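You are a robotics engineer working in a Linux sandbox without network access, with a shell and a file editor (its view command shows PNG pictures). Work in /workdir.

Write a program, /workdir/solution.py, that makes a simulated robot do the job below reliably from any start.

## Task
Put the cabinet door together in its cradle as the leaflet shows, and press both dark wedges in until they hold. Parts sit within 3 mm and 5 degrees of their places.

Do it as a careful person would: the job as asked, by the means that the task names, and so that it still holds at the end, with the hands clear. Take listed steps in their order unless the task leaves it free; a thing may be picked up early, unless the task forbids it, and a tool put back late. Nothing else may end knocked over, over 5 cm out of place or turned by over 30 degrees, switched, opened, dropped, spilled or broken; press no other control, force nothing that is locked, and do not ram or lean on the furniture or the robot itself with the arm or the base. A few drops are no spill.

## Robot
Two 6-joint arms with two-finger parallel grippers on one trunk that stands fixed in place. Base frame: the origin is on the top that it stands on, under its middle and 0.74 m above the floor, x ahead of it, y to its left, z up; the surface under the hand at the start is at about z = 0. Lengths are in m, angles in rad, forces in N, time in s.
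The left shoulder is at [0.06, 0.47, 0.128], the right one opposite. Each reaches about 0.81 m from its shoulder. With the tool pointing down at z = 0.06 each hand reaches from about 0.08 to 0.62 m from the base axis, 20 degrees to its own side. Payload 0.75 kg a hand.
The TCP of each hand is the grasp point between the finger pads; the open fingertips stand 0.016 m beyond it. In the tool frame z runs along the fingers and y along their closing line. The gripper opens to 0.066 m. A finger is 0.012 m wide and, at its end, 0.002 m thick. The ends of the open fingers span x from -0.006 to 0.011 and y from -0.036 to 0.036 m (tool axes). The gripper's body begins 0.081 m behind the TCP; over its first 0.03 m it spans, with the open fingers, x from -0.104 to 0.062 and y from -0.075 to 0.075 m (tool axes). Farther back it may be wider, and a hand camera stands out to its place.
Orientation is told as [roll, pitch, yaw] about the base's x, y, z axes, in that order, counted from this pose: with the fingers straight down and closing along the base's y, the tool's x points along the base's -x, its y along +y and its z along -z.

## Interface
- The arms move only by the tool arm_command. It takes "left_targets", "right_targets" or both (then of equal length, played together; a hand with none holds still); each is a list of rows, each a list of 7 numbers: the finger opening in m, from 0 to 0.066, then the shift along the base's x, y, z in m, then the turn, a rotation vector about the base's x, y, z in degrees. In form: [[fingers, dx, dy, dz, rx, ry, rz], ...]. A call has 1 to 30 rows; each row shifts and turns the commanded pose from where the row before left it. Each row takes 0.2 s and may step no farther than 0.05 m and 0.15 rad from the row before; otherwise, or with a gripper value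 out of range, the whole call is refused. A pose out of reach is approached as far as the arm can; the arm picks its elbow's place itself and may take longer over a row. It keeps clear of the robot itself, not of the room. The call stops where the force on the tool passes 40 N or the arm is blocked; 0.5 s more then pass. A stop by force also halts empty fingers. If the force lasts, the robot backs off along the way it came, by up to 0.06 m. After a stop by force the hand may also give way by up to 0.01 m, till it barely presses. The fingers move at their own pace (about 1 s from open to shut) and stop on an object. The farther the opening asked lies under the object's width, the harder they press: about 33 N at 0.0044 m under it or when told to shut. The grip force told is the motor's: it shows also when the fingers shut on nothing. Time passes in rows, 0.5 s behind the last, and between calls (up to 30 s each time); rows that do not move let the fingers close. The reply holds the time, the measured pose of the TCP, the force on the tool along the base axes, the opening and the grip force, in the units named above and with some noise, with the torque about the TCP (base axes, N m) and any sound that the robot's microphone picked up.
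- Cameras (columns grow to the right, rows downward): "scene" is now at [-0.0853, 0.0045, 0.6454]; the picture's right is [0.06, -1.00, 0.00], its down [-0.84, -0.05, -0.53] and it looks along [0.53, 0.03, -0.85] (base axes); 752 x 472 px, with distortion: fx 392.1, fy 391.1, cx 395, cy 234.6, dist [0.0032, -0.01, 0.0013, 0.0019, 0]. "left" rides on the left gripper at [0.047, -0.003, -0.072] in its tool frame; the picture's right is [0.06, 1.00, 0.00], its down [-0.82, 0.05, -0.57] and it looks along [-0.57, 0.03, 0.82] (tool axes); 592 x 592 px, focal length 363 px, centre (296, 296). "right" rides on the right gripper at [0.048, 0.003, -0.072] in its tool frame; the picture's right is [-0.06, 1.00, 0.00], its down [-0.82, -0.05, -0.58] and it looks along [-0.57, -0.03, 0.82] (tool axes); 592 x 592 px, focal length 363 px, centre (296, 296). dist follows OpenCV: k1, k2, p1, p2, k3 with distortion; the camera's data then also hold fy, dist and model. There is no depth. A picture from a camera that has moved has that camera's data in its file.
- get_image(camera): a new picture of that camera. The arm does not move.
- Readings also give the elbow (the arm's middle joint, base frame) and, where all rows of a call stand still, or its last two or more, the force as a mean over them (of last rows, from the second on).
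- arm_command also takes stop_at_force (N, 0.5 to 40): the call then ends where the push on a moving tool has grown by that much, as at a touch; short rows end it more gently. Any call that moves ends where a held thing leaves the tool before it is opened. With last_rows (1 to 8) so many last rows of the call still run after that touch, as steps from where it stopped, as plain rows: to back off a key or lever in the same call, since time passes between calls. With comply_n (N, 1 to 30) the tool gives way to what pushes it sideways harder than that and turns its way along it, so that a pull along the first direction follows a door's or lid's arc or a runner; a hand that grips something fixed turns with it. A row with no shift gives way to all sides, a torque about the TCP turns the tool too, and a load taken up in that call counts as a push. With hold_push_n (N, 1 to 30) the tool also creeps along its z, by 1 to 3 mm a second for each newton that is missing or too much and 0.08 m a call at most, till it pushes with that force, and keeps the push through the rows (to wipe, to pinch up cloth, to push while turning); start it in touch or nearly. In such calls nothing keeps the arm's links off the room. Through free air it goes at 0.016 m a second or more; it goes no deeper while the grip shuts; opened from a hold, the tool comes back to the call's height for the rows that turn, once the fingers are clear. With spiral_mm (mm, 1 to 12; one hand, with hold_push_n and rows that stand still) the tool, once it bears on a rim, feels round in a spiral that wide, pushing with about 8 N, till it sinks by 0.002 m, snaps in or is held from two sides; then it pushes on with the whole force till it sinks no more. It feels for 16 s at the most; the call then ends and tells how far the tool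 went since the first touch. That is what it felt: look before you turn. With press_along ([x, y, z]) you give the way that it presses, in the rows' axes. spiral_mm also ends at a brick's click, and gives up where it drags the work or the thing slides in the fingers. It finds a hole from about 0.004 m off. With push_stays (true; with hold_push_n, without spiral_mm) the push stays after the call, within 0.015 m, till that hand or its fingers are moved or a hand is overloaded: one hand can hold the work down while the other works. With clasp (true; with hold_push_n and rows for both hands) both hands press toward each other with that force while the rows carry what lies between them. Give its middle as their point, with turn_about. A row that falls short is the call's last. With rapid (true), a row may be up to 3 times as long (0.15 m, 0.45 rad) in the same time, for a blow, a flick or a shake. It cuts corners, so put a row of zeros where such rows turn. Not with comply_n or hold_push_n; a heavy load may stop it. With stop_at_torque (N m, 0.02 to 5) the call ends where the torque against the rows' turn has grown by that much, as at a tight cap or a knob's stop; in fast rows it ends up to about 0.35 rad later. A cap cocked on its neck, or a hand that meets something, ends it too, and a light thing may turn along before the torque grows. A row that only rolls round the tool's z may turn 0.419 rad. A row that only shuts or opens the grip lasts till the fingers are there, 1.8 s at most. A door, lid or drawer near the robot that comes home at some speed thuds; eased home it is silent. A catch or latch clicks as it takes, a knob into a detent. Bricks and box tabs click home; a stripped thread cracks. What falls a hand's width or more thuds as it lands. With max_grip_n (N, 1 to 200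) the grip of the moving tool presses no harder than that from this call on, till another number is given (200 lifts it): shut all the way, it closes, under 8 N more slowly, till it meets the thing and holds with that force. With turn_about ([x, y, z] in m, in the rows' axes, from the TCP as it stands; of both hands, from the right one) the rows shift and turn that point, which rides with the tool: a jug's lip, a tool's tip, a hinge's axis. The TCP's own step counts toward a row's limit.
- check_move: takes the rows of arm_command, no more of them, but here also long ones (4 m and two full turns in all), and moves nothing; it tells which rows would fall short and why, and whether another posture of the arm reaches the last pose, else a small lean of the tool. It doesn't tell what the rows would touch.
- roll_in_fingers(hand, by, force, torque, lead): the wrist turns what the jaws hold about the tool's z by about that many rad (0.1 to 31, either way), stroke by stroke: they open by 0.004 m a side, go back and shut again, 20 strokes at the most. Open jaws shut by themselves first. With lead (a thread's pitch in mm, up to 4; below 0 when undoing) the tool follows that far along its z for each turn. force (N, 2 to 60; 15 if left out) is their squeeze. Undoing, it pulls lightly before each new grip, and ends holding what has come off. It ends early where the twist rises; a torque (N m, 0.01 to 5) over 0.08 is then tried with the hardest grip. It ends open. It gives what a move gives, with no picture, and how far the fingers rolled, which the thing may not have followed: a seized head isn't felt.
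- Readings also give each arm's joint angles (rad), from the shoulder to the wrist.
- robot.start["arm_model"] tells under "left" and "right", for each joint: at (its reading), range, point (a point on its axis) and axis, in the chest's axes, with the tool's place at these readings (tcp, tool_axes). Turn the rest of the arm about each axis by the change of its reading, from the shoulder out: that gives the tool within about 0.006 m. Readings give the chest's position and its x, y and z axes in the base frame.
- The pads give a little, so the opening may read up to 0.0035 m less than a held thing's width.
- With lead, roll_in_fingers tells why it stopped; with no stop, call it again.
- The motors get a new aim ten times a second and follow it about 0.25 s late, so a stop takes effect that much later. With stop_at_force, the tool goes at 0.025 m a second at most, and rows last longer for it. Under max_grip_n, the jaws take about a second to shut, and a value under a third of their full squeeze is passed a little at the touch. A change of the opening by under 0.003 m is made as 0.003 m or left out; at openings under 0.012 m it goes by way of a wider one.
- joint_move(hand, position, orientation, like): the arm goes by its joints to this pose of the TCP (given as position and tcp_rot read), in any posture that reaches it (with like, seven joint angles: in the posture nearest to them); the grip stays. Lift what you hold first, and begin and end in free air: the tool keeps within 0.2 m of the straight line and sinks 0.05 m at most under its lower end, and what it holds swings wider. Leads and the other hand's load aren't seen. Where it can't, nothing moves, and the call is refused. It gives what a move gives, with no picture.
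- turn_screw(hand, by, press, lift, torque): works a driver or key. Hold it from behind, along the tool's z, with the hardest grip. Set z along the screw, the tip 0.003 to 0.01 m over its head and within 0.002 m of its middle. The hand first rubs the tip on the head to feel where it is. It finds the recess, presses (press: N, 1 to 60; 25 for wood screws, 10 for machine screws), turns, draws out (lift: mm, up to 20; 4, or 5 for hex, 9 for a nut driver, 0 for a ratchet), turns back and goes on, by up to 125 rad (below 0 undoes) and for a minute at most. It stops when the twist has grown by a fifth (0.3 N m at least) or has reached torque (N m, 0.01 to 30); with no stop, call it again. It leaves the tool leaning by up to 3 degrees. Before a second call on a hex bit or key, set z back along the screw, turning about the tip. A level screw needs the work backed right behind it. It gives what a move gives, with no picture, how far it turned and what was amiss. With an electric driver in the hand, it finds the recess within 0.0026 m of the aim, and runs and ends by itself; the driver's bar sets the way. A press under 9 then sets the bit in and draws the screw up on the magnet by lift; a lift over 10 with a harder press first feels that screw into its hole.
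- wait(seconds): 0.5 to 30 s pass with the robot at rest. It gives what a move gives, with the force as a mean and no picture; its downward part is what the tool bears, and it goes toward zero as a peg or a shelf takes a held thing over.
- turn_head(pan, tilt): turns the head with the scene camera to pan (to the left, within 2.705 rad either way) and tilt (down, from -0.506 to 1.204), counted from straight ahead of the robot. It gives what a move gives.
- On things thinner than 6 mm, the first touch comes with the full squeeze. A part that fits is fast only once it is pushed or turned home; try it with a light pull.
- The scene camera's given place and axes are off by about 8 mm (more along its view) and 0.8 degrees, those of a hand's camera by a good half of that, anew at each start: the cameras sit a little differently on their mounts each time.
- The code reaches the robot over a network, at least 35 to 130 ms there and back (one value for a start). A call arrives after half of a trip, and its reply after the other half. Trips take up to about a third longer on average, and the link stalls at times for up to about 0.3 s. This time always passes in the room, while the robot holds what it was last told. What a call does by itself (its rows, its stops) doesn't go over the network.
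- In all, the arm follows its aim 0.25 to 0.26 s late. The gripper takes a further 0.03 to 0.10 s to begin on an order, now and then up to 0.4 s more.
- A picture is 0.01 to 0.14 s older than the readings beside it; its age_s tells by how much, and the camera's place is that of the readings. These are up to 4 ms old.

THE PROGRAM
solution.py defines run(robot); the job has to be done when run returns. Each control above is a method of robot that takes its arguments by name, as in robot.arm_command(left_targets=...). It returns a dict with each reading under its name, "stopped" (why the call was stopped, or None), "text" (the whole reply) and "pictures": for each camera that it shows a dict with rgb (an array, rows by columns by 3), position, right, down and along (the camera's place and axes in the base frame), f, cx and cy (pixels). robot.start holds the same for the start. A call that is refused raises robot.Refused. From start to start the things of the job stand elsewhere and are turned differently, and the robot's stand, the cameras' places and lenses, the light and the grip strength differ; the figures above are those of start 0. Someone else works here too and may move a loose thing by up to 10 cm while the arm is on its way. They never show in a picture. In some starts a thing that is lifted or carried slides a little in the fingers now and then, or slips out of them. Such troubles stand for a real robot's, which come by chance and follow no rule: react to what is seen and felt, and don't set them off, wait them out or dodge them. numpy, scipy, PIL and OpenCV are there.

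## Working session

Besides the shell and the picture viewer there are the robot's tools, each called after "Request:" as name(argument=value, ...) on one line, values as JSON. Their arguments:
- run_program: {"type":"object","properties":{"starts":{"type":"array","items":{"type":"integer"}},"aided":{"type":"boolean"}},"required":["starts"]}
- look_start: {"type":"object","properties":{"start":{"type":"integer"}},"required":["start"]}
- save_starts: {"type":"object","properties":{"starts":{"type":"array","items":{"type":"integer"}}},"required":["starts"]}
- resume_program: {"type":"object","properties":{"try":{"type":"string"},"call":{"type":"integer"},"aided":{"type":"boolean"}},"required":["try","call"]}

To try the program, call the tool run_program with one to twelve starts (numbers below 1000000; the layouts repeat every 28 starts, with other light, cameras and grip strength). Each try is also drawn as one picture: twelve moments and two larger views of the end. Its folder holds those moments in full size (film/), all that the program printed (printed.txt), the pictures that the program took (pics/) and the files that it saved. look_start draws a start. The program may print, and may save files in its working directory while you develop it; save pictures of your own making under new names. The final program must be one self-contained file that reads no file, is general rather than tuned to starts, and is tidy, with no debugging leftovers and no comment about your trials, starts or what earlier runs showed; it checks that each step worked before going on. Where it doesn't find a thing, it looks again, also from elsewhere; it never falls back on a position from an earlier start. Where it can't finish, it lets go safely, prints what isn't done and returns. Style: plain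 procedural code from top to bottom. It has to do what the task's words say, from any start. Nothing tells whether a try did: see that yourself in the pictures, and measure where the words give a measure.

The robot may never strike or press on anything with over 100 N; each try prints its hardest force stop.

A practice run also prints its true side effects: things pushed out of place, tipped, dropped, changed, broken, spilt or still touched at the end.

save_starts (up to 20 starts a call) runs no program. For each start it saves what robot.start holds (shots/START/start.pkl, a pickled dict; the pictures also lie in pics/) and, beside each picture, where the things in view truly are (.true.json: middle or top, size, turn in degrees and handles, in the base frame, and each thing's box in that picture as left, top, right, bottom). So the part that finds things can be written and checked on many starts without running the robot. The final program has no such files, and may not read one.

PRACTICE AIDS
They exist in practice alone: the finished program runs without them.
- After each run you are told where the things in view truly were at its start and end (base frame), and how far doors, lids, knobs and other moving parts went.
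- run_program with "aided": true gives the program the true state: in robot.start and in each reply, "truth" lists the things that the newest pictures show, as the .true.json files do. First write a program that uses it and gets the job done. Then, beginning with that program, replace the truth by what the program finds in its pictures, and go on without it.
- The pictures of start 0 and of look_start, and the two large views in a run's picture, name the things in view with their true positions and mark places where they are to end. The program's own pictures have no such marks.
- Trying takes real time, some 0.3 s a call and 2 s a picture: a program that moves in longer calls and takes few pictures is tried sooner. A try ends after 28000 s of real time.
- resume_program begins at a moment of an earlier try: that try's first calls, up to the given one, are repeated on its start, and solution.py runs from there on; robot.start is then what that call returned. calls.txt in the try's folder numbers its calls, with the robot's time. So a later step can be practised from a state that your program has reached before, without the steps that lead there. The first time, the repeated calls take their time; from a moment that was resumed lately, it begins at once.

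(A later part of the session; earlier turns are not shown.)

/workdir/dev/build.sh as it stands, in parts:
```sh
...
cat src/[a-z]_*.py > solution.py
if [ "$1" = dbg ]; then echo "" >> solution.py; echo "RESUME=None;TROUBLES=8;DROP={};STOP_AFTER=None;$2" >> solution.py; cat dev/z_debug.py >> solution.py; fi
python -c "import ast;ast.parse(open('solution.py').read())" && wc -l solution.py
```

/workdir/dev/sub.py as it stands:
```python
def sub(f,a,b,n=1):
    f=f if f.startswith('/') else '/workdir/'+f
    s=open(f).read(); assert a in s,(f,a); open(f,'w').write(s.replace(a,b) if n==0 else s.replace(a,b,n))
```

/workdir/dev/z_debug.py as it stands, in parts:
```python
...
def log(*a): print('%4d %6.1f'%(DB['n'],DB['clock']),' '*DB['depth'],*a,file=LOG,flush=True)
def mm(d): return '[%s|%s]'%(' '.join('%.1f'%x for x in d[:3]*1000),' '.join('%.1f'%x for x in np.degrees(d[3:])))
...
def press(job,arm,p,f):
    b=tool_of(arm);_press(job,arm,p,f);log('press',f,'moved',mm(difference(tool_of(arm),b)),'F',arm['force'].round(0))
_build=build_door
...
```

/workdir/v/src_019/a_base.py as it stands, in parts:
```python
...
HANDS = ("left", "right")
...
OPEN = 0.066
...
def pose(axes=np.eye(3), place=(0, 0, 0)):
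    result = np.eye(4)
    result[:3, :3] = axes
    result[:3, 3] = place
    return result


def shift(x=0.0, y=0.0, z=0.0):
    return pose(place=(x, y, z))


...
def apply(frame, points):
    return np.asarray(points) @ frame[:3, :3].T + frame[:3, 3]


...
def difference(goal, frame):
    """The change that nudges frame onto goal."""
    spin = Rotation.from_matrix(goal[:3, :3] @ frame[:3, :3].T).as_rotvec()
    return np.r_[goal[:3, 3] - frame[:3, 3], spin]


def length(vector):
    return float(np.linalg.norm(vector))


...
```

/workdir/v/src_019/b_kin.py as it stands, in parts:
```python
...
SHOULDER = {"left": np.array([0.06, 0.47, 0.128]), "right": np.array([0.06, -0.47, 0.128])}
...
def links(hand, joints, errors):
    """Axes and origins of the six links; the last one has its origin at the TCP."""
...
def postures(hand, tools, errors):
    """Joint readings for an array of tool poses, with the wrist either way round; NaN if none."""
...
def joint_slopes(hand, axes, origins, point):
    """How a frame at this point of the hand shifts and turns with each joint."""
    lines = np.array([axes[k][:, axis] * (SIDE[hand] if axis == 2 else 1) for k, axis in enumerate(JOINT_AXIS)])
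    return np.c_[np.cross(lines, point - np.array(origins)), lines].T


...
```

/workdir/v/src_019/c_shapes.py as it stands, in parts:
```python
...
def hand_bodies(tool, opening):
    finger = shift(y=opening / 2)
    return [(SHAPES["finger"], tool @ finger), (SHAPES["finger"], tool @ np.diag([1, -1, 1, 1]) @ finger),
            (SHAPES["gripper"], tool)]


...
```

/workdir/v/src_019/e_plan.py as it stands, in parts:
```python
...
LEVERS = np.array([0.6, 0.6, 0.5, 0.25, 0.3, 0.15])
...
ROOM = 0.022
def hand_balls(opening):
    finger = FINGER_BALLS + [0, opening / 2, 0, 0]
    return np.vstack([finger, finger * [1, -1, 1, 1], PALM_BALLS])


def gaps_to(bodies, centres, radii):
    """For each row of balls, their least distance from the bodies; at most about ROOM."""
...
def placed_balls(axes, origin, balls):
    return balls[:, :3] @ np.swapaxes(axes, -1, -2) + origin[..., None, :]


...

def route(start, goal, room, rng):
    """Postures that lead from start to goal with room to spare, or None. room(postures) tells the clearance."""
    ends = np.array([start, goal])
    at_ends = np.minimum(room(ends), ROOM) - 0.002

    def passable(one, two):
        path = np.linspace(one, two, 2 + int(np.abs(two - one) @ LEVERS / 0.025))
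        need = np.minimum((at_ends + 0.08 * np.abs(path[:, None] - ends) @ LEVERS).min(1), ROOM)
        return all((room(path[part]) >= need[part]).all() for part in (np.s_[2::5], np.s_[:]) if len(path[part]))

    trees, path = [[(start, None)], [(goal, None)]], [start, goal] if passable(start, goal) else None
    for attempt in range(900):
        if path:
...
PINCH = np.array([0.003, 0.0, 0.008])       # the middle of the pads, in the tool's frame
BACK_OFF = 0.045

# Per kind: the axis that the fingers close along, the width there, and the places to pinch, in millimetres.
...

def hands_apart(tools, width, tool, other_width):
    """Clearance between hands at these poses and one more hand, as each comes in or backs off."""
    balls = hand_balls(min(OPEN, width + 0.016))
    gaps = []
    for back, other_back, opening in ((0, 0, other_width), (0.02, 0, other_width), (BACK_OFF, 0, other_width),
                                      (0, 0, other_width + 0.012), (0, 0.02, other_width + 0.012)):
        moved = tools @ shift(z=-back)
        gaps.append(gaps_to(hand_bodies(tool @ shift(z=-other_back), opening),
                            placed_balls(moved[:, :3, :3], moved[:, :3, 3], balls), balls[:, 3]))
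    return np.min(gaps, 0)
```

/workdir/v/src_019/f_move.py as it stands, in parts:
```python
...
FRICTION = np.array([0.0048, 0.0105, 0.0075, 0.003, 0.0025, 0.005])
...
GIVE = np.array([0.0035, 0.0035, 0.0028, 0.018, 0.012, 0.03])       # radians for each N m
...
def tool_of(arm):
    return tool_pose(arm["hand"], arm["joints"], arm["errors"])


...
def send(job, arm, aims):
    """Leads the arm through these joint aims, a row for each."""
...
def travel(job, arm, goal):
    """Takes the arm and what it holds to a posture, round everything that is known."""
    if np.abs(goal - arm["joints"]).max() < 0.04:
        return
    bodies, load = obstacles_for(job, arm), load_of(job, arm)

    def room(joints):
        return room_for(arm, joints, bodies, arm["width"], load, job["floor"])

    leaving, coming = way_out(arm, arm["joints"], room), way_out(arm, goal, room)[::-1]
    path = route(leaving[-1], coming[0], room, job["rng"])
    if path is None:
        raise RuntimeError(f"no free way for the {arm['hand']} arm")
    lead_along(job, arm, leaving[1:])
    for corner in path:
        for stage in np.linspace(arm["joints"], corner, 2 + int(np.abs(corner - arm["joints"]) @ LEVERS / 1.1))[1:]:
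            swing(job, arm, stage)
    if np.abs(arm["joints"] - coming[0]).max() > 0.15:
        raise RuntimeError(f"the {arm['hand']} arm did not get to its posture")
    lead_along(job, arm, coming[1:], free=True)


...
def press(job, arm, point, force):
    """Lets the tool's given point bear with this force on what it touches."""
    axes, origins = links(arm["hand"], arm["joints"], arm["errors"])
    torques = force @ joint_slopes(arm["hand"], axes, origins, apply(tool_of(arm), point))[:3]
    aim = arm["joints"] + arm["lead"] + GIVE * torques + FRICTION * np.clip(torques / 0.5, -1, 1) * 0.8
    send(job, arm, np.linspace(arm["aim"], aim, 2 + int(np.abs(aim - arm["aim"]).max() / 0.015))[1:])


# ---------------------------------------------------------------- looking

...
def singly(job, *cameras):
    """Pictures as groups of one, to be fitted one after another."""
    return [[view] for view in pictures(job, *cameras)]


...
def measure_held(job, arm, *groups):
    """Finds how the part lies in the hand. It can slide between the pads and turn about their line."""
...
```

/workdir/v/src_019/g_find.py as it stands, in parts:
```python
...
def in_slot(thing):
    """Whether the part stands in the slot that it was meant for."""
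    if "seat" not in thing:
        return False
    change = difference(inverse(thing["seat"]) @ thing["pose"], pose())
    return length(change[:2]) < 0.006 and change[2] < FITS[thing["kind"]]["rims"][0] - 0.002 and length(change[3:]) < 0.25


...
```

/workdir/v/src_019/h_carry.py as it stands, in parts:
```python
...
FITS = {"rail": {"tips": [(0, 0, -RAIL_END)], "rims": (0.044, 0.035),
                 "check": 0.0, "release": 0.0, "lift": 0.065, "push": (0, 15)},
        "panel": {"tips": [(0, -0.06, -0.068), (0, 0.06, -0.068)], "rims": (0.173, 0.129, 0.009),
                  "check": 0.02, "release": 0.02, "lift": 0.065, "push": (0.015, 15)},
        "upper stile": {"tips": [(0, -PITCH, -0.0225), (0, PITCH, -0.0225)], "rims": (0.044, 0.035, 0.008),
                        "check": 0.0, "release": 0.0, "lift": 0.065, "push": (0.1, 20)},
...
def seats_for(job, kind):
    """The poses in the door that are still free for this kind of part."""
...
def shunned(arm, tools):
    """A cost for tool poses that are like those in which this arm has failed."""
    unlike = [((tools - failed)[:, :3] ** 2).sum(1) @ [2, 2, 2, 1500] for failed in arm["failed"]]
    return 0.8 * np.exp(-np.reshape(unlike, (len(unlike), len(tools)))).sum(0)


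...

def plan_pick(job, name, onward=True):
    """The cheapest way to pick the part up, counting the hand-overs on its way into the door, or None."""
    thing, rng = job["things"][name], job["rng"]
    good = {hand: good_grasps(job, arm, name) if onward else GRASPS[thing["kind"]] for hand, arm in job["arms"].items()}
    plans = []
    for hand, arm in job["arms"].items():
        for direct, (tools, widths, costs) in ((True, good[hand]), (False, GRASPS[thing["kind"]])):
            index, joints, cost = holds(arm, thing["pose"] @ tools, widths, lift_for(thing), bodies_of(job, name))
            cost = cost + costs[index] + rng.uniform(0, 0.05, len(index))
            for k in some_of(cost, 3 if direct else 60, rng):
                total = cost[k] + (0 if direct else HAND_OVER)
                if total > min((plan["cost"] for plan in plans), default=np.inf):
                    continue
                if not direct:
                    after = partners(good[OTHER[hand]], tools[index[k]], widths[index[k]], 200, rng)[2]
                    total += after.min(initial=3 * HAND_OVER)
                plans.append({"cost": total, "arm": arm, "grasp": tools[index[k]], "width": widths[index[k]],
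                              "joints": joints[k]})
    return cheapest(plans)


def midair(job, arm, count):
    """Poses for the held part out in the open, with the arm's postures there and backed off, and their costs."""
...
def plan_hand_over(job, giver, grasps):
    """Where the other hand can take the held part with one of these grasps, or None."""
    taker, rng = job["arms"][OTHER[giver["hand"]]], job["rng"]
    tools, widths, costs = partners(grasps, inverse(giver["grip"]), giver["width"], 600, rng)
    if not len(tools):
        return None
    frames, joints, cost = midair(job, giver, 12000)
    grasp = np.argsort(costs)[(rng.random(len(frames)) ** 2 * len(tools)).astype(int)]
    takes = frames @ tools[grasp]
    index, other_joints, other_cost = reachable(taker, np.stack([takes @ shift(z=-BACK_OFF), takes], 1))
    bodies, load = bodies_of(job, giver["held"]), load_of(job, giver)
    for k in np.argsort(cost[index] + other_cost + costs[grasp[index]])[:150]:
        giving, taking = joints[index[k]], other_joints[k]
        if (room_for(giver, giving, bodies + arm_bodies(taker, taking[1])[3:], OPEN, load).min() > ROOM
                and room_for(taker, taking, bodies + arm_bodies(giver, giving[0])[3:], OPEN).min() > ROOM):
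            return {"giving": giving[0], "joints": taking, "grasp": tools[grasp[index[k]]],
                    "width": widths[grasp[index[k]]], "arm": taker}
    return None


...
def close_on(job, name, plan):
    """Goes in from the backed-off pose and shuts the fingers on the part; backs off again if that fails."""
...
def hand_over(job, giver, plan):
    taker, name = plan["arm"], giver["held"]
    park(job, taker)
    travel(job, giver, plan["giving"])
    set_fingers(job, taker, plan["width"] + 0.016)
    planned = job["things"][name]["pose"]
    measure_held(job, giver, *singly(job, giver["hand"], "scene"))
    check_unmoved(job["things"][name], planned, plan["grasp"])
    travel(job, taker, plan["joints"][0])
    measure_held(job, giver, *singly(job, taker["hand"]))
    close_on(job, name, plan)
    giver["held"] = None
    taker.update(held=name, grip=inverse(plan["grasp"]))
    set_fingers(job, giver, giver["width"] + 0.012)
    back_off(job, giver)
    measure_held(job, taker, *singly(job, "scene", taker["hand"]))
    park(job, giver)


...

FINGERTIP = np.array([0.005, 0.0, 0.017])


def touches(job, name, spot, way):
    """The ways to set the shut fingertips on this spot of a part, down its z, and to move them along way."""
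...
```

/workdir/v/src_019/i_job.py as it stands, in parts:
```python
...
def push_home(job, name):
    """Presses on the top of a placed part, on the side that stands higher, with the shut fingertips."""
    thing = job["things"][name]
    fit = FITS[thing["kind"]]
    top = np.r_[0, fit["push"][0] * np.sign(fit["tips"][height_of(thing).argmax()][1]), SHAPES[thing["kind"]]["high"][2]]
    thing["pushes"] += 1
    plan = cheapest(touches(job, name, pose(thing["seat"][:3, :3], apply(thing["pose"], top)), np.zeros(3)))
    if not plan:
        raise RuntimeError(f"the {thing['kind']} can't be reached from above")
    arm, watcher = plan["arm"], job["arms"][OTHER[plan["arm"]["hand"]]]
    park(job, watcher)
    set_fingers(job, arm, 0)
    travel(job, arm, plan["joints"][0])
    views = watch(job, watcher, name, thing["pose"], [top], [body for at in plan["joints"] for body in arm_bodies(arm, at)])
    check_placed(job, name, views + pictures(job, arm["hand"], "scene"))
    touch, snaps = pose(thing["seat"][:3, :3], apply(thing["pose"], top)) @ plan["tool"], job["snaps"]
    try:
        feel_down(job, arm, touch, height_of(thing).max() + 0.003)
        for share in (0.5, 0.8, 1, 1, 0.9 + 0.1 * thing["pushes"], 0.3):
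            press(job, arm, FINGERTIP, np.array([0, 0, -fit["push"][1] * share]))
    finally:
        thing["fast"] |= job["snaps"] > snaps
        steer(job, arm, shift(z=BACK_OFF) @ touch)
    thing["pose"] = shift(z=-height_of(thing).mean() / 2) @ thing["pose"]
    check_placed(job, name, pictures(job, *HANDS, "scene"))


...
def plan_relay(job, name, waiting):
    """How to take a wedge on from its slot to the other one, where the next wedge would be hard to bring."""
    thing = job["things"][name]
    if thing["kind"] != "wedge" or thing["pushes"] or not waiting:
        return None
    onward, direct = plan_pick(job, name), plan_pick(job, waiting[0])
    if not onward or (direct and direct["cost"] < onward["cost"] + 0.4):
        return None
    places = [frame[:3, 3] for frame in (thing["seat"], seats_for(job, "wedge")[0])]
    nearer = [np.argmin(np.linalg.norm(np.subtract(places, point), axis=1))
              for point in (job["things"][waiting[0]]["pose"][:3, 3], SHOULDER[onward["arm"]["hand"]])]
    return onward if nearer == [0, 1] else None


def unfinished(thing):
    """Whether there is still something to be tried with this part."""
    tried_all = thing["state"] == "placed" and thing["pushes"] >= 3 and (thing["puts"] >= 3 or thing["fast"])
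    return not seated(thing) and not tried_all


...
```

```bash
cd /workdir; export OMP_NUM_THREADS=1 OPENBLAS_NUM_THREADS=1; cat dev/pushes.py; python3 dev/pushes.py 019 | cut -c1-230; cat dev/sub.py; cat dev/ov.py; cat dev/fake.py
```

```text
import re,glob,sys
import numpy as np
for f in sorted(sum([glob.glob('/workdir/runs/%s*/log.txt'%r) for r in sys.argv[1:]],[])):
    L=open(f).read().split('\n')
    for i,l in enumerate(L):
        if 'push_home wedge' in l:
            seats=[];snap=None;mv=np.zeros(3);F=0;arm='';k=0
            for m in L[i+1:]:
                if 'refit' in m and 'seat [' in m:
                    seats.append(m.split('seat ')[1])
                    if len(seats)==2: break
                if 'heard: snap' in m: snap=k
                if ' steer ' in m: arm=m.split('steer ')[1][0]
                if 'press [' in m:
                    k+=1
                    if snap is None or snap==k-1: mv+=np.array(m.split('moved [')[1].split('|')[0].split(),float);F=max(F,float(m.split('F [')[1].strip(']').split()[2]))
            print(f.split('/')[3][1:].replace('_start','/'),arm,'snap@%s'%snap if snap is not None else 'NO    ','F%2.0f'%F,mv.round(1),*seats)
19/0 l snap@0 F15 [ 0.3  0.1 -1.3] [0.2 0.3 1.3|-0.2 0.0 -0.0] [0.3 0.0 0.2|0.0 0.1 -0.0]
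19/0 r snap@1 F23 [ 0.1  0.3 -1. ] [0.5 0.3 2.2|-0.1 0.1 -0.0] [0.1 0.2 0.9|-0.0 -0.0 -0.0]
19/10 r snap@0 F16 [ 0.6 -0.1 -0.7] [-0.2 -0.2 1.6|0.2 -0.0 -0.0] [-0.1 -0.4 0.3|0.3 0.1 0.1]
19/10 l snap@1 F20 [ 0.1  0.  -1.2] [0.5 0.5 1.1|-0.2 0.0 0.0] [0.3 0.6 0.1|-0.1 0.0 0.0]
19/12 r snap@0 F14 [ 0.2  0.4 -1.4] [-0.3 0.4 1.6|-0.0 -0.0 0.0] [-0.4 0.5 0.3|-0.2 -0.1 0.0]
19/12 l snap@0 F14 [-0.9  1.1 -1.4] [-0.3 0.2 1.5|-0.1 -0.0 0.0] [-0.1 0.6 0.2|-0.2 -0.0 0.0]
19/17 r snap@0 F15 [ 0.5  0.  -1. ] [-0.0 0.1 1.4|0.0 -0.1 0.0] [-0.1 -0.1 0.2|0.1 -0.0 -0.0]
19/17 l snap@0 F13 [-0.2  0.7 -1.4] [0.5 0.7 1.8|-0.2 0.1 0.0] [0.3 0.7 0.4|-0.2 0.0 0.0]
19/19 r snap@0 F13 [-0.4 -0.2 -1.5] [0.0 -0.1 1.1|0.1 -0.0 -0.0] [0.2 0.1 -0.0|0.0 0.0 -0.0]
19/19 l snap@0 F12 [-0.3  0.1 -1.1] [-0.8 1.0 0.6|0.3 0.0 -0.3] [-0.4 0.8 -0.1|-0.4 -0.0 -0.0]
19/23 r snap@1 F20 [ 0.5 -0.1 -1.3] [0.8 0.3 1.7|-0.0 0.1 0.0] [0.4 0.2 0.3|-0.0 0.0 0.0]
19/24 r snap@0 F15 [-0.5 -0.1  0.1] [-0.0 -0.3 1.4|-1.5 -0.7 -0.1] [-0.3 -0.3 -0.0|-1.1 -0.1 -0.1]
19/24 l NO     F25 [-1.4 -0.3 -0.3] [0.5 1.3 -6.7|-1.1 0.0 0.1] [0.3 1.3 -6.9|-1.0 -0.0 0.1]
19/24 l NO     F24 [-1.9 -0.4 -0.4] [0.4 1.0 -5.5|-0.9 -0.0 0.2] [0.2 1.0 -6.1|-1.1 -0.1 0.1]
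19/24 l NO     F28 [-0.5 -0.4 -0.3] [0.2 1.1 -5.9|-0.8 -0.1 0.1] [0.4 1.5 -7.0|-1.1 -0.0 0.0]
19/3 r snap@0 F12 [-0.5 -0.5 -0.8] [-0.3 0.0 1.9|-0.0 -0.0 -0.0] [-0.1 0.1 0.8|-0.0 -0.0 -0.0]
19/3 l snap@0 F15 [-0.1  0.1 -0.8] [0.4 1.0 1.5|-0.0 0.3 -0.1] [0.4 0.6 0.3|-0.3 0.1 -0.0]
19/4 r snap@0 F15 [ 0.6  0.8 -1.5] [-0.4 0.6 1.6|-0.2 -0.1 -0.0] [-0.2 0.4 0.4|-0.2 -0.0 -0.0]
19/4 l NO     F26 [-4.8  2.9 -1.6] [-0.2 0.0 1.9|0.1 -0.0 0.0] [-0.2 1.3 0.3|-3.0 0.1 0.1]
19/4 l NO     F26 [-3.5  0.9 -0.5] [-0.2 1.2 0.6|-2.9 0.1 0.2] [-0.3 1.7 0.5|-2.3 0.3 0.0]
19/4 l NO     F29 [-1.3  2.1  0.1] [-0.1 1.3 1.0|-3.0 -0.2 0.2] [-0.2 1.3 0.9|-2.6 0.3 -0.0]
19/4 l snap@0 F13 [ 0.5  1.6 -1.8] [0.3 -0.1 2.1|0.1 0.0 -0.0] [0.1 0.2 0.9|-0.0 0.0 -0.0]
19/5 l snap@1 F18 [ 0.   0.1 -1.3] [0.1 0.4 1.8|-0.2 0.0 0.0] [0.2 0.5 0.7|-0.3 0.0 0.0]
19/5 r NO     F27 [-0.7 -2.1 -1.7] [-0.8 0.5 2.0|-0.3 -0.1 0.0] [-0.5 0.4 0.5|-5.8 -0.4 0.0]
19/5 r NO     F31 [-2.  -0.2 -0.6] [-0.0 2.6 1.6|-2.2 -0.7 -0.1] [-0.0 2.5 2.1|-2.2 -0.7 -0.1]
19/5 r NO     F32 [-1.6 -0.5  0.2] [-0.3 2.7 2.1|-2.3 -0.1 0.2] [-0.3 2.4 0.8|-1.0 -0.2 0.0]
19/5 r snap@0 F15 [-0.3 -0.9 -1.3] [-0.4 0.6 1.9|-0.4 -0.0 0.0] [-0.1 0.6 0.6|-0.4 -0.0 -0.0]
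19/7 r snap@0 F14 [-0.6 -0.3 -0.7] [0.4 0.9 1.9|-0.3 0.0 -0.0] [0.3 0.7 0.7|-0.1 0.0 -0.0]
19/7 l snap@0 F14 [ 0.1  0.  -1. ] [0.0 0.0 1.3|0.1 -1.8 0.8] [-0.4 0.4 -0.1|-0.1 -0.0 -0.0]
19/9 l snap@0 F12 [-0.4  0.5 -0.9] [0.7 -0.2 1.6|-0.5 0.3 -0.0] [0.1 0.4 0.3|-0.2 0.0 -0.0]
19/9 r snap@0 F15 [-0.1 -1.5 -1.6] [0.2 0.5 1.3|-0.4 0.0 -0.0] [-0.1 0.4 0.1|-0.3 -0.0 -0.0]
def sub(f,a,b,n=1):
    f=f if f.startswith('/') else '/workdir/'+f
    s=open(f).read(); assert a in s,(f,a); open(f,'w').write(s.replace(a,b) if n==0 else s.replace(a,b,n))
# overlay: python dev/ov.py RUN thing n1 n2 ... [-z scale] : crops round the thing with edge samples
exec(open('/workdir/dev/lib.py').read())
from PIL import Image
def load_view(run,n,L=None):
    L=L or pickle.load(open(f'/workdir/runs/{run}/log.pkl','rb'))
    v=dict([v for v in L['views'] if v['n']==n][0])
    fs=sorted(glob.glob(f'/workdir/runs/{run}/pics/[0-9]*_*.png'),key=lambda f:int(os.path.basename(f).split('_')[0]))
    fs=[f for f in fs if not os.path.basename(f).startswith('000')]
    f=fs[[u['n'] for u in L['views']].index(n)+len(fs)-len(L['views'])]
    j=json.load(open(f[:-4]+'.json'));j['rgb']=np.array(Image.open(f).convert('RGB'))
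    v['image']=view_of(j)['image'];v['robot']=[(SHAPES[k],T) for k,T in v['robot']];return v
if __name__=='__main__':
    run,name=sys.argv[1:3];ims=[];L=pickle.load(open(f'/workdir/runs/{run}/log.pkl','rb'))
    for n in [int(a) for a in sys.argv[3:] if a[0]!='-']:
        v=load_view(run,n,L);job={'things':v['things']}
        if name=='all': im=dots(v,bodies_of(job),range(len(bodies_of(job))));ims.append(im);continue
        t=v['things'][name];B=[(SHAPES[t['kind']],t['pose'])]+bodies_of(job,name)
        px,d=project(v,apply(t['pose'],B[0][0]['points']));px=np.clip(px[d>.02],0,v['size']-1)
        c=(px.min(0)+px.max(0))/2;r=max(np.ptp(px,axis=0).max()/2+15,40);s=240/r
        S=max(1,int(np.ceil(s)));im=dots(v,B,[0],S) if '-raw' not in sys.argv else cv2.resize(np.clip(v['image'],0,255).astype(np.uint8),None,fx=S,fy=S,interpolation=cv2.INTER_CUBIC)
        im=cv2.warpAffine(im,np.array([[s/S,0,240-s*c[0]],[0,s/S,240-s*c[1]]]),(480,480));ims.append(im)
    grid(ims,min(len(ims),3))
# offline kinematic test: python dev/fake.py 0 1 2 ...
exec(open('/workdir/dev/lib.py').read())
import types,traceback
def all_truth(st):
    out={}
    for s in (st,st+28):
        for f in glob.glob(f'/workdir/shots/{s}/pics/*.true.json'):
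            for t in json.load(open(f))['things']: out[t['name'],tuple(np.round(t['centre'],2))]=t
    o=[]
    for t in out.values():
        if not any(u['name']==t['name'] and length(np.subtract(u['centre'],t['centre']))<.01 for u in o): o.append(t)
    return o
def layout(st):
    tr=all_truth(st);C=cradle_of(tr);th=jig_things(C);n=0;rails=[]
    for t in tr:
        yaw=rotation([0,0,np.radians(t['yaw']+90)]);c=list(t['centre'])
        if t['name']=='door leaflet': c[2]=0;th['leaflet']=dict(kind='leaflet',pose=pose(yaw,c),state='loose')
        if t['name']=='upper stile': th['upper stile']=dict(kind='upper stile',pose=pose(yaw,c),state='loose')
        if 'rail' in t['name']: rails.append(t)
    for t in sorted(rails,key=lambda t:t['centre'][2]):
        n+=1;yaw=rotation([0,0,np.radians(t['yaw']+90)]);c=t['centre'];tl=np.radians(t['tilt'])
        if abs(c[2]-.0225)<.002 and t['tilt']>87: cands=[pose(rotation([0,0,np.radians(t['yaw']+a)])@rotation([np.pi/2,0,0]),c) for a in (0,)]
        else: cands=[pose(yaw@rotation([0,s*tl,0]),c) for s in (1,-1)]
        B=[(SHAPES[x['kind']],x['pose']) for x in th.values()]
        def pen(T):
            P=apply(T,SHAPES['rail']['points']);g=gaps_to(B,P[:,None],np.zeros(1));return np.minimum(g,0).sum()+np.minimum(P[:,2],0).sum()
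        T=max(cands,key=pen);th[f'rail {n}']=dict(kind='rail',pose=T,state='loose',true=t['name'],pen=pen(T))
    return C,th
class Fake:
    class Refused(Exception): pass
    def __init__(s,st):
        s.start=pickle.load(open(f'/workdir/shots/{st}/start.pkl','rb'));s.n=0;s.t=0;s.next_width=0
        s.q={h:np.delete(s.start[h+'_joint angles'],2) for h in HANDS};s.w={h:.066 for h in HANDS}
    def reply(s):
        s.n+=1;r={'stopped':None}
        for h in HANDS: r.update({h+'_joint angles':np.insert(s.q[h],2,0),h+'_position':tool_pose(h,s.q[h],NO_ERRORS)[:3,3],h+'_width':s.w[h],h+'_contact_force':[0,0,0]})
        return r
    def wait(s,seconds): s.t+=seconds;return s.reply()
    def joint_move(s,hand,position,orientation,like): s.q[hand]=np.delete(like,2);s.t+=2;return s.reply()
    def arm_command(s,**k):
        (h,rows),=k.items();h=h.split('_')[0];T=tool_pose(h,s.q[h],NO_ERRORS);s.t+=.5+.2*len(rows)
        for r in rows:
            T=nudged(T,np.r_[r[1:4],np.radians(r[4:])]);s.w[h]=r[0] if r[0]>0 else s.next_width
        q=postures(h,T[None],NO_ERRORS)[int(s.q[h][4]<0),0]
        if np.isfinite(q).all(): s.q[h]=q
        else: print('  fake: unreachable row')
        return s.reply()
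FRICTION=FRICTION*0+1e-9
def sag(arm,j): return np.zeros(6)
NP=[0]
def snap(job,camera):
    NP[0]+=1
    return {**job['scene lens'],'pose':job['scene'][0] if camera=='scene' else camera_model(job['arms'][camera],job['arms'][camera]['joints'])[0],'robot':[]}
def refit(job,name,views,doubt):
    t=job['things'][name]
    if t['state']=='placed': t['pose']=t['seat']@shift(z=.001)
    return 1
def check_loose(job):
    for t in job['things'].values():
        if t['state']=='lost': t['state']='loose'
    for a in job['arms'].values(): park(job,a)
def groove_contrast(job,name,view,pts):
  side=np.sign(pts.mean((0,1)).sum())
  if name=='upper stile': return .5*(side<0)
  return .5 if job['things'][name]['true']=='middle rail' or side==job['things'][name].setdefault('side',job['rng'].choice([1,-1])) else 0
def press(job,arm,p,f): job['snaps']+=1
_drag=drag
def drag(job,n):
    job['robot'].next_width=0;b=job['things'][n]['pose'][:3,3];_drag(job,n);OUT.append('{drag %s}'%(job['things'][n]['pose'][:3,3]-b).round(2))
def desc(g): return 'cl%s ap%s pin%s'%('xyz'[np.abs(g[:3,1]).argmax()],np.round(g[:3,2],1),np.round(apply(g,PINCH)*1000).astype(int))
_close=close_on
def close_on(job,name,plan):
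    job['robot'].next_width=plan['width']-.0005
    OUT.append('%s%s'%(plan['arm']['hand'][0].upper(),'(%.1f)'%plan['cost'] if 'cost' in plan else '>'))
    if VERB: print('   grasp',name,plan['arm']['hand'],desc(plan['grasp']),'toolz',(job['things'][name]['pose']@plan['grasp'])[:3,2].round(2),'open %.3f'%plan['arm']['opening'])
    _close(job,name,plan)
_put=put
def put(job,arm,plan):
    OUT.append('[%s %.2f %.1f]'%(job['things'][arm['held']]['kind'][:3],(inverse(job['jig'])@plan['seat'])[1,3],plan['cost']))
    if VERB: print('   put toolz',tool_pose(arm['hand'],plan['joints'][1],NO_ERRORS)[:3,2].round(2),plan['joints'][1].round(2))
    _put(job,arm,plan)
_ho=hand_over
def hand_over(job,g,p):
    OUT.append('<%.0f'%(1000*hands_apart(p['grasp'][None],p['width'],inverse(g['grip']),g['width'])[0]));_ho(job,g,p)
_lf=lowest_free
def lowest_free(job,a,n):
    r=_lf(job,a,n)
    if r>0: OUT.append('v%.0f'%(r*1000))
    return r
_sd=set_down
def set_down(job,arm):
    n=arm['held'];_sd(job,arm);OUT.append('{down %s %s}'%(n,job['things'][n]['pose'][:3,3].round(2)))
_watch=watch
def watch(job,arm,name,frame,points,keep):
    v=_watch(job,arm,name,frame,points,keep);points=apply(frame,points)
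    if not v: OUT.append('NOVIEW')
    elif VERB: print('   watch from',(v[0]['pose'][:3,3]-points.mean(0)).round(2))
    return v
_push=push_home
def push_home(job,name):
    job['robot'].next_width=0;job['things'][name]['pushed']=1;_push(job,name)
VERB='-v' in sys.argv;TROUBLES=1
_travel=travel
def travel(job,arm,goal):
    try: _travel(job,arm,goal)
    except RuntimeError:
        B=obstacles_for(job,arm);N=[k for k,t in job['things'].items() if k!=arm['held']]+['o']*6
        for q in (arm['joints'],goal):
            g=[room_for(arm,q,[b],arm['width'],load_of(job,arm))[0] for b in B];print('   route',q.round(2),'%.1f'%(min(g)*1000),N[np.argmin(g)],'self %.1f'%(1000*room_for(arm,q,[],arm['width'],load_of(job,arm))[0]),[f.name for f in traceback.extract_stack()][-4:-1])
        raise
if __name__=='__main__':
  for st in [int(a) for a in sys.argv[1:] if a[0]!='-']:
    OUT=[];t0=time.time();NP[0]=0
    R=Fake(st);job=begin(R);job['jig'],job['things']=layout(st);job['scene']=(view_of(R.start['pictures']['scene'])['pose'],None)
    try:
        for a in job['arms'].values():
            swing(job,a,a['joints']-[0,.3,0,0,0,0])
        for a in job['arms'].values(): park(job,a)
        job['floor']=0
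        LOOSE={k:0 for k in job['things'] if k[:4] in('leaf','uppe') or k in('rail 1','rail 2','rail 3')}
        for t in job['things'].values(): t.update(misses=0,moves=0,pushes=0,puts=0,fast=False,tumbled=False)
        ALL=globals().setdefault('ALL',STEPS);STEPS=[[n for n in s if n in job['things']] for s in ALL]
        if not persist(job,build_door,26): OUT.append('FAIL')
    except RuntimeError as e: OUT.append('FAIL %s'%e)
    print(st,job['jig'][:2,3],len(job['things']),'pen%.2f'%min(t.get('pen',0) for t in job['things'].values()),' '.join(OUT),'| cpu %.0f calls %d pics %d t %.0f'%(time.time()-t0,R.n,NP[0],R.t),flush=True)
```

```bash
cd /workdir; export OMP_NUM_THREADS=1 OPENBLAS_NUM_THREADS=1; cat > /tmp/p1.py <<'EOF'
exec(open('/workdir/dev/sub.py').read())
# 1 relay
sub('src/h_carry.py','''def plan_pick(job, name, onward=True):''','''def plan_pick(job, name, onward=True, hands=HANDS):''')
sub('src/h_carry.py','''    plans = []
    for hand, arm in job["arms"].items():
        for direct,''','''    plans = []
    for hand in hands:
        arm = job["arms"][hand]
        for direct,''')
s=open('/workdir/src/i_job.py').read()
a=s.index('    onward, direct = plan_pick(job, name), plan_pick(job, waiting[0])');b=s.index('def unfinished')
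s=s[:a]+'''    taken, free, stock = (frame[:3, 3] for frame in (thing["seat"], seats_for(job, "wedge")[0],
                                                     job["things"][waiting[0]]["pose"]))
    if length(free - stock) < length(taken - stock):
        return None
    onward = plan_pick(job, name, hands=[min(HANDS, key=lambda hand: length(SHOULDER[hand] - free))])
    direct = plan_pick(job, waiting[0])
    return onward if onward and not (direct and direct["cost"] < onward["cost"] + 0.4) else None


'''+s[b:]
open('/workdir/src/i_job.py','w').write(s)
# 2 hands apart
s=open('/workdir/src/e_plan.py').read()
a=s.index('def hands_apart')
s=s[:a]+'''def hands_apart(tools, width, tool, other_width):
    """Clearance between hands at these poses and one more hand, as the first come in and shut and it lets go."""
    gaps = []
    for back, slack, other_back, other_slack in ((BACK_OFF, 0.016, 0, 0), (0.02, 0.016, 0, 0), (0, 0.016, 0, 0),
                                                 (0, 0, 0, 0), (0, 0, 0, 0.012), (0, 0, 0.02, 0.012)):
        moved, balls = tools @ shift(z=-back), hand_balls(min(OPEN, width + slack))
        gaps.append(gaps_to(hand_bodies(tool @ shift(z=-other_back), other_width + other_slack),
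                            placed_balls(moved[:, :3, :3], moved[:, :3, 3], balls), balls[:, 3]))
    return np.min(gaps, 0)

'''
open('/workdir/src/e_plan.py','w').write(s)
sub('src/h_carry.py','''    if not len(tools):
        return None
    frames, joints, cost = midair(job, giver, 12000)''','''    if not len(tools):
        return None
    costs = costs + shunned(taker, tools)
    frames, joints, cost = midair(job, giver, 12000)''')
sub('src/h_carry.py','''    measure_held(job, giver, *singly(job, taker["hand"]))
    close_on(job, name, plan)
''','''    measure_held(job, giver, *singly(job, taker["hand"]))
    taker["failed"].append(plan["grasp"])
    close_on(job, name, plan)
    taker["failed"].pop()
''')
# 7 in_slot
sub('src/g_find.py','''    return length(change[:2]) < 0.006 and change[2] < FITS[thing["kind"]]["rims"][0] - 0.002 and length(change[3:]) < 0.25''',
'''    return (length(change[:2]) < 0.006 and -0.004 < change[2] < FITS[thing["kind"]]["rims"][0] - 0.002
            and length(change[3:]) < 0.25)''')
# 9 press
s=open('/workdir/src/f_move.py').read()
a=s.index('def press(');b=s.index('# ---------------------------------------------------------------- looking')
s=s[:a]+'''def press(job, arm, touch, force):
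    """Lets the fingertips bear down with this force, straight above or below where this tool pose has them."""
    rise = (apply(tool_of(arm), FINGERTIP) - apply(touch, FINGERTIP))[2]
    joints = postures(arm["hand"], shift(z=rise) @ touch, arm["errors"])[int(arm["joints"][4] < 0)]
    if not (np.abs(joints - arm["joints"]) < 0.1).all():
        raise RuntimeError(f"the {arm['hand']} hand has slid off")
    axes, origins = links(arm["hand"], joints, arm["errors"])
    torques = -force * joint_slopes(arm["hand"], axes, origins, apply(shift(z=rise) @ touch, FINGERTIP))[2]
    aim = joints + arm["lead"] + GIVE * torques + FRICTION * np.clip(torques / 0.5, -1, 1) * 0.8
    send(job, arm, np.linspace(arm["aim"], aim, 2 + int(np.abs(aim - arm["aim"]).max() / 0.015))[1:])


'''+s[b:]
open('/workdir/src/f_move.py','w').write(s)
sub('src/h_carry.py','''FINGERTIP = np.array([0.005, 0.0, 0.017])


''','')
sub('src/e_plan.py','''BACK_OFF = 0.045
''','''FINGERTIP = np.array([0.005, 0.0, 0.017])
BACK_OFF = 0.045
''')
sub('src/i_job.py','''        for share in (0.5, 0.8, 1, 1, 0.9 + 0.1 * thing["pushes"], 0.3):
            press(job, arm, FINGERTIP, np.array([0, 0, -fit["push"][1] * share]))''','''        for share in (0.5, 0.8, 1, 1, 0.9 + 0.1 * thing["pushes"], 0.3):
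            press(job, arm, upright, fit["push"][1] * share)''')
sub('src/i_job.py','''    touch, snaps = pose(thing["seat"][:3, :3], apply(thing["pose"], top)) @ plan["tool"], job["snaps"]
''','''    touch, snaps = pose(thing["seat"][:3, :3], apply(thing["pose"], top)) @ plan["tool"], job["snaps"]
    upright = thing["seat"] @ shift(*top) @ plan["tool"]
''')
# 10 route
sub('src/e_plan.py','''def route(start, goal, room, rng):
    """Postures that lead from start to goal with room to spare, or None. room(postures) tells the clearance."""
    ends = np.array([start, goal])
    at_ends = np.minimum(room(ends), ROOM) - 0.002
''','''def route(start, goal, room, spare, rng):
    """Postures that lead from start to goal with room to spare, or None. room(postures) tells the clearance."""
    ends = np.array([start, goal])
    at_ends = np.minimum(room(ends), spare) - 0.002
''')
sub('src/e_plan.py','''        need = np.minimum((at_ends + 0.08 * np.abs(path[:, None] - ends) @ LEVERS).min(1), ROOM)''',
'''        need = np.minimum((at_ends + 3.6 * spare * np.abs(path[:, None] - ends) @ LEVERS).min(1), spare)''')
sub('src/f_move.py','''    path = route(leaving[-1], coming[0], room, job["rng"])
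''','''    path = (route(leaving[-1], coming[0], room, ROOM, job["rng"])
            or route(leaving[-1], coming[0], room, 0.6 * ROOM, job["rng"]))
''')
sub('dev/z_debug.py',"log('press',f,'moved',mm(difference(tool_of(arm),b)),'F',arm['force'].round(0))","log('press [%.0f]'%f,'moved',mm(difference(tool_of(arm),b)),'F',arm['force'].round(0),'off',((apply(tool_of(arm),FINGERTIP)-apply(p,FINGERTIP))*1000).round(1))")
EOF
python3 /tmp/p1.py; grep -n "push_home wedge" -A32 runs/019_start4/log.txt | sed -n 36,72p | cut -c1-200
```

```text
710- 784  942.1   snap right s0.93 n166 [-0.1 0.2 0.0|0.0 -0.0 -0.1] 
711- 786  943.5   snap left s0.93 n81 [-0.3 -0.2 0.0|-0.0 0.1 -0.0] 
712- 787  943.5   snap scene s0.96 n199 [-0.0 0.0 0.0|0.0 -0.0 -0.0] 
713- 787  943.5   check_placed 
714- 787  943.5    refit wedge 2 1 784:s0.87 w0.68 n60 moved [-0.2 0.0 0.3|0.1 -0.0 0.0] seat [-0.2 0.0 1.9|0.1 -0.0 0.0]
715- 787  943.5   feel_down 
716- 787  943.5    settle 
717- 788  945.7     steer l [2.0 -10.8 -40.5|0.1 0.1 0.1] miss [-0.7 0.6 -0.9|-0.2 -0.2 0.2] F [ 0. -0.  1.]
718- 789  946.7     edge [[-0.7, 0.5, -0.9]] -> [[1.2, -1.6, -2.1]] F [-0.  1. -0.]
719- 790  947.8     edge [[1.2, -1.6, -2.1]] -> [[-0.9, -0.1, -1.3]] F [ 1. -2. -0.]
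720- 791  948.8     edge [[-0.9, -0.1, -1.3]] -> [[-0.4, 0.9, -1.0]] F [-1. -1. -2.]
721- 792  949.8     edge [[-0.4, 0.9, -1.0]] -> [[0.3, 1.2, -0.3]] F [ 0. -1. -1.]
722- 793  950.9     edge [[0.3, 1.2, -0.3]] -> [[1.1, 0.2, -1.4]] F [-2.  1. -0.]
723- 793  950.9     -> 1.2
724- 794  951.7    steer l [-1.0 -0.3 -4.9|0.3 0.4 0.0] miss [0.6 -0.4 1.8|-0.3 -0.1 0.1] F [-0. -0.  4.]
725- 795  952.6    steer l [-0.6 0.4 -5.0|0.3 0.1 -0.1] miss [-0.1 0.2 4.0|-0.4 -0.3 -0.0] F [ 1. -1. 10.]
726- 795  952.6    -> [315.28 140.02 240.98]
727- 796  953.5   press [  0.   0. -15.] moved [-0.6 1.1 -0.6|0.5 0.1 -0.1] F [-1.  0. 13.]
728- 797  954.3   press [  0.   0. -24.] moved [-0.7 0.6 -1.0|0.4 0.3 -0.1] F [-1. -0. 19.]
729- 798  955.1   press [  0   0 -30] moved [-1.8 1.1 -0.1|0.4 0.3 -0.1] F [-1. -1. 25.]
730- 799  955.9   press [  0   0 -30] moved [-0.1 0.1 -0.1|0.1 0.1 -0.0] F [ 1. -3. 26.]
731- 800  956.8   press [  0.   0. -30.] moved [-1.7 0.2 -0.0|0.3 0.3 -0.2] F [-0.  0. 24.]
732- 801  957.8   press [ 0.  0. -9.] moved [0.1 -0.2 0.2|-0.1 -0.1 0.0] F [ 0. -2. 12.]
733- 802  959.5   steer l [4.9 -3.1 47.0|-1.2 -0.7 0.5] miss [-1.0 0.2 -2.1|0.5 0.5 -0.0] F [-2.  3. -3.]
734- 804  960.6   snap left s0.91 n78 [-0.2 -0.2 -0.1|-0.0 0.0 -0.0] 
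735- 805  960.6   snap right s0.92 n166 [0.1 -0.0 -0.3|-0.0 -0.0 -0.0] 
736- 806  960.6   snap scene s0.95 n199 [-0.0 -0.0 -0.0|-0.0 0.0 0.0] 
737- 806  960.6   check_placed 
738- 806  960.6    refit wedge 2 1 804:s0.89 w0.66 n62 moved [-0.2 1.3 -0.7|-3.0 0.1 0.1] seat [-0.2 1.3 0.3|-3.0 0.1 0.1]
739: 806  960.6  push_home wedge 2
740- 815  972.5   snap right s0.91 n154 [0.1 0.2 0.1|0.0 -0.0 -0.0] 
741- 817  973.9   snap left s0.91 n86 [-0.3 -0.1 0.1|-0.0 0.0 -0.0] 
742- 818  973.9   snap scene s0.96 n199 [-0.0 -0.0 0.0|0.0 -0.0 -0.0] 
743- 818  973.9   check_placed 
744- 818  973.9    refit wedge 2 1 815:s0.88 w0.66 n54 moved [-0.2 1.2 0.3|-2.9 0.1 0.2] seat [-0.2 1.2 0.6|-2.9 0.1 0.2]
745- 818  973.9   feel_down 
746- 818  973.9    settle 
```

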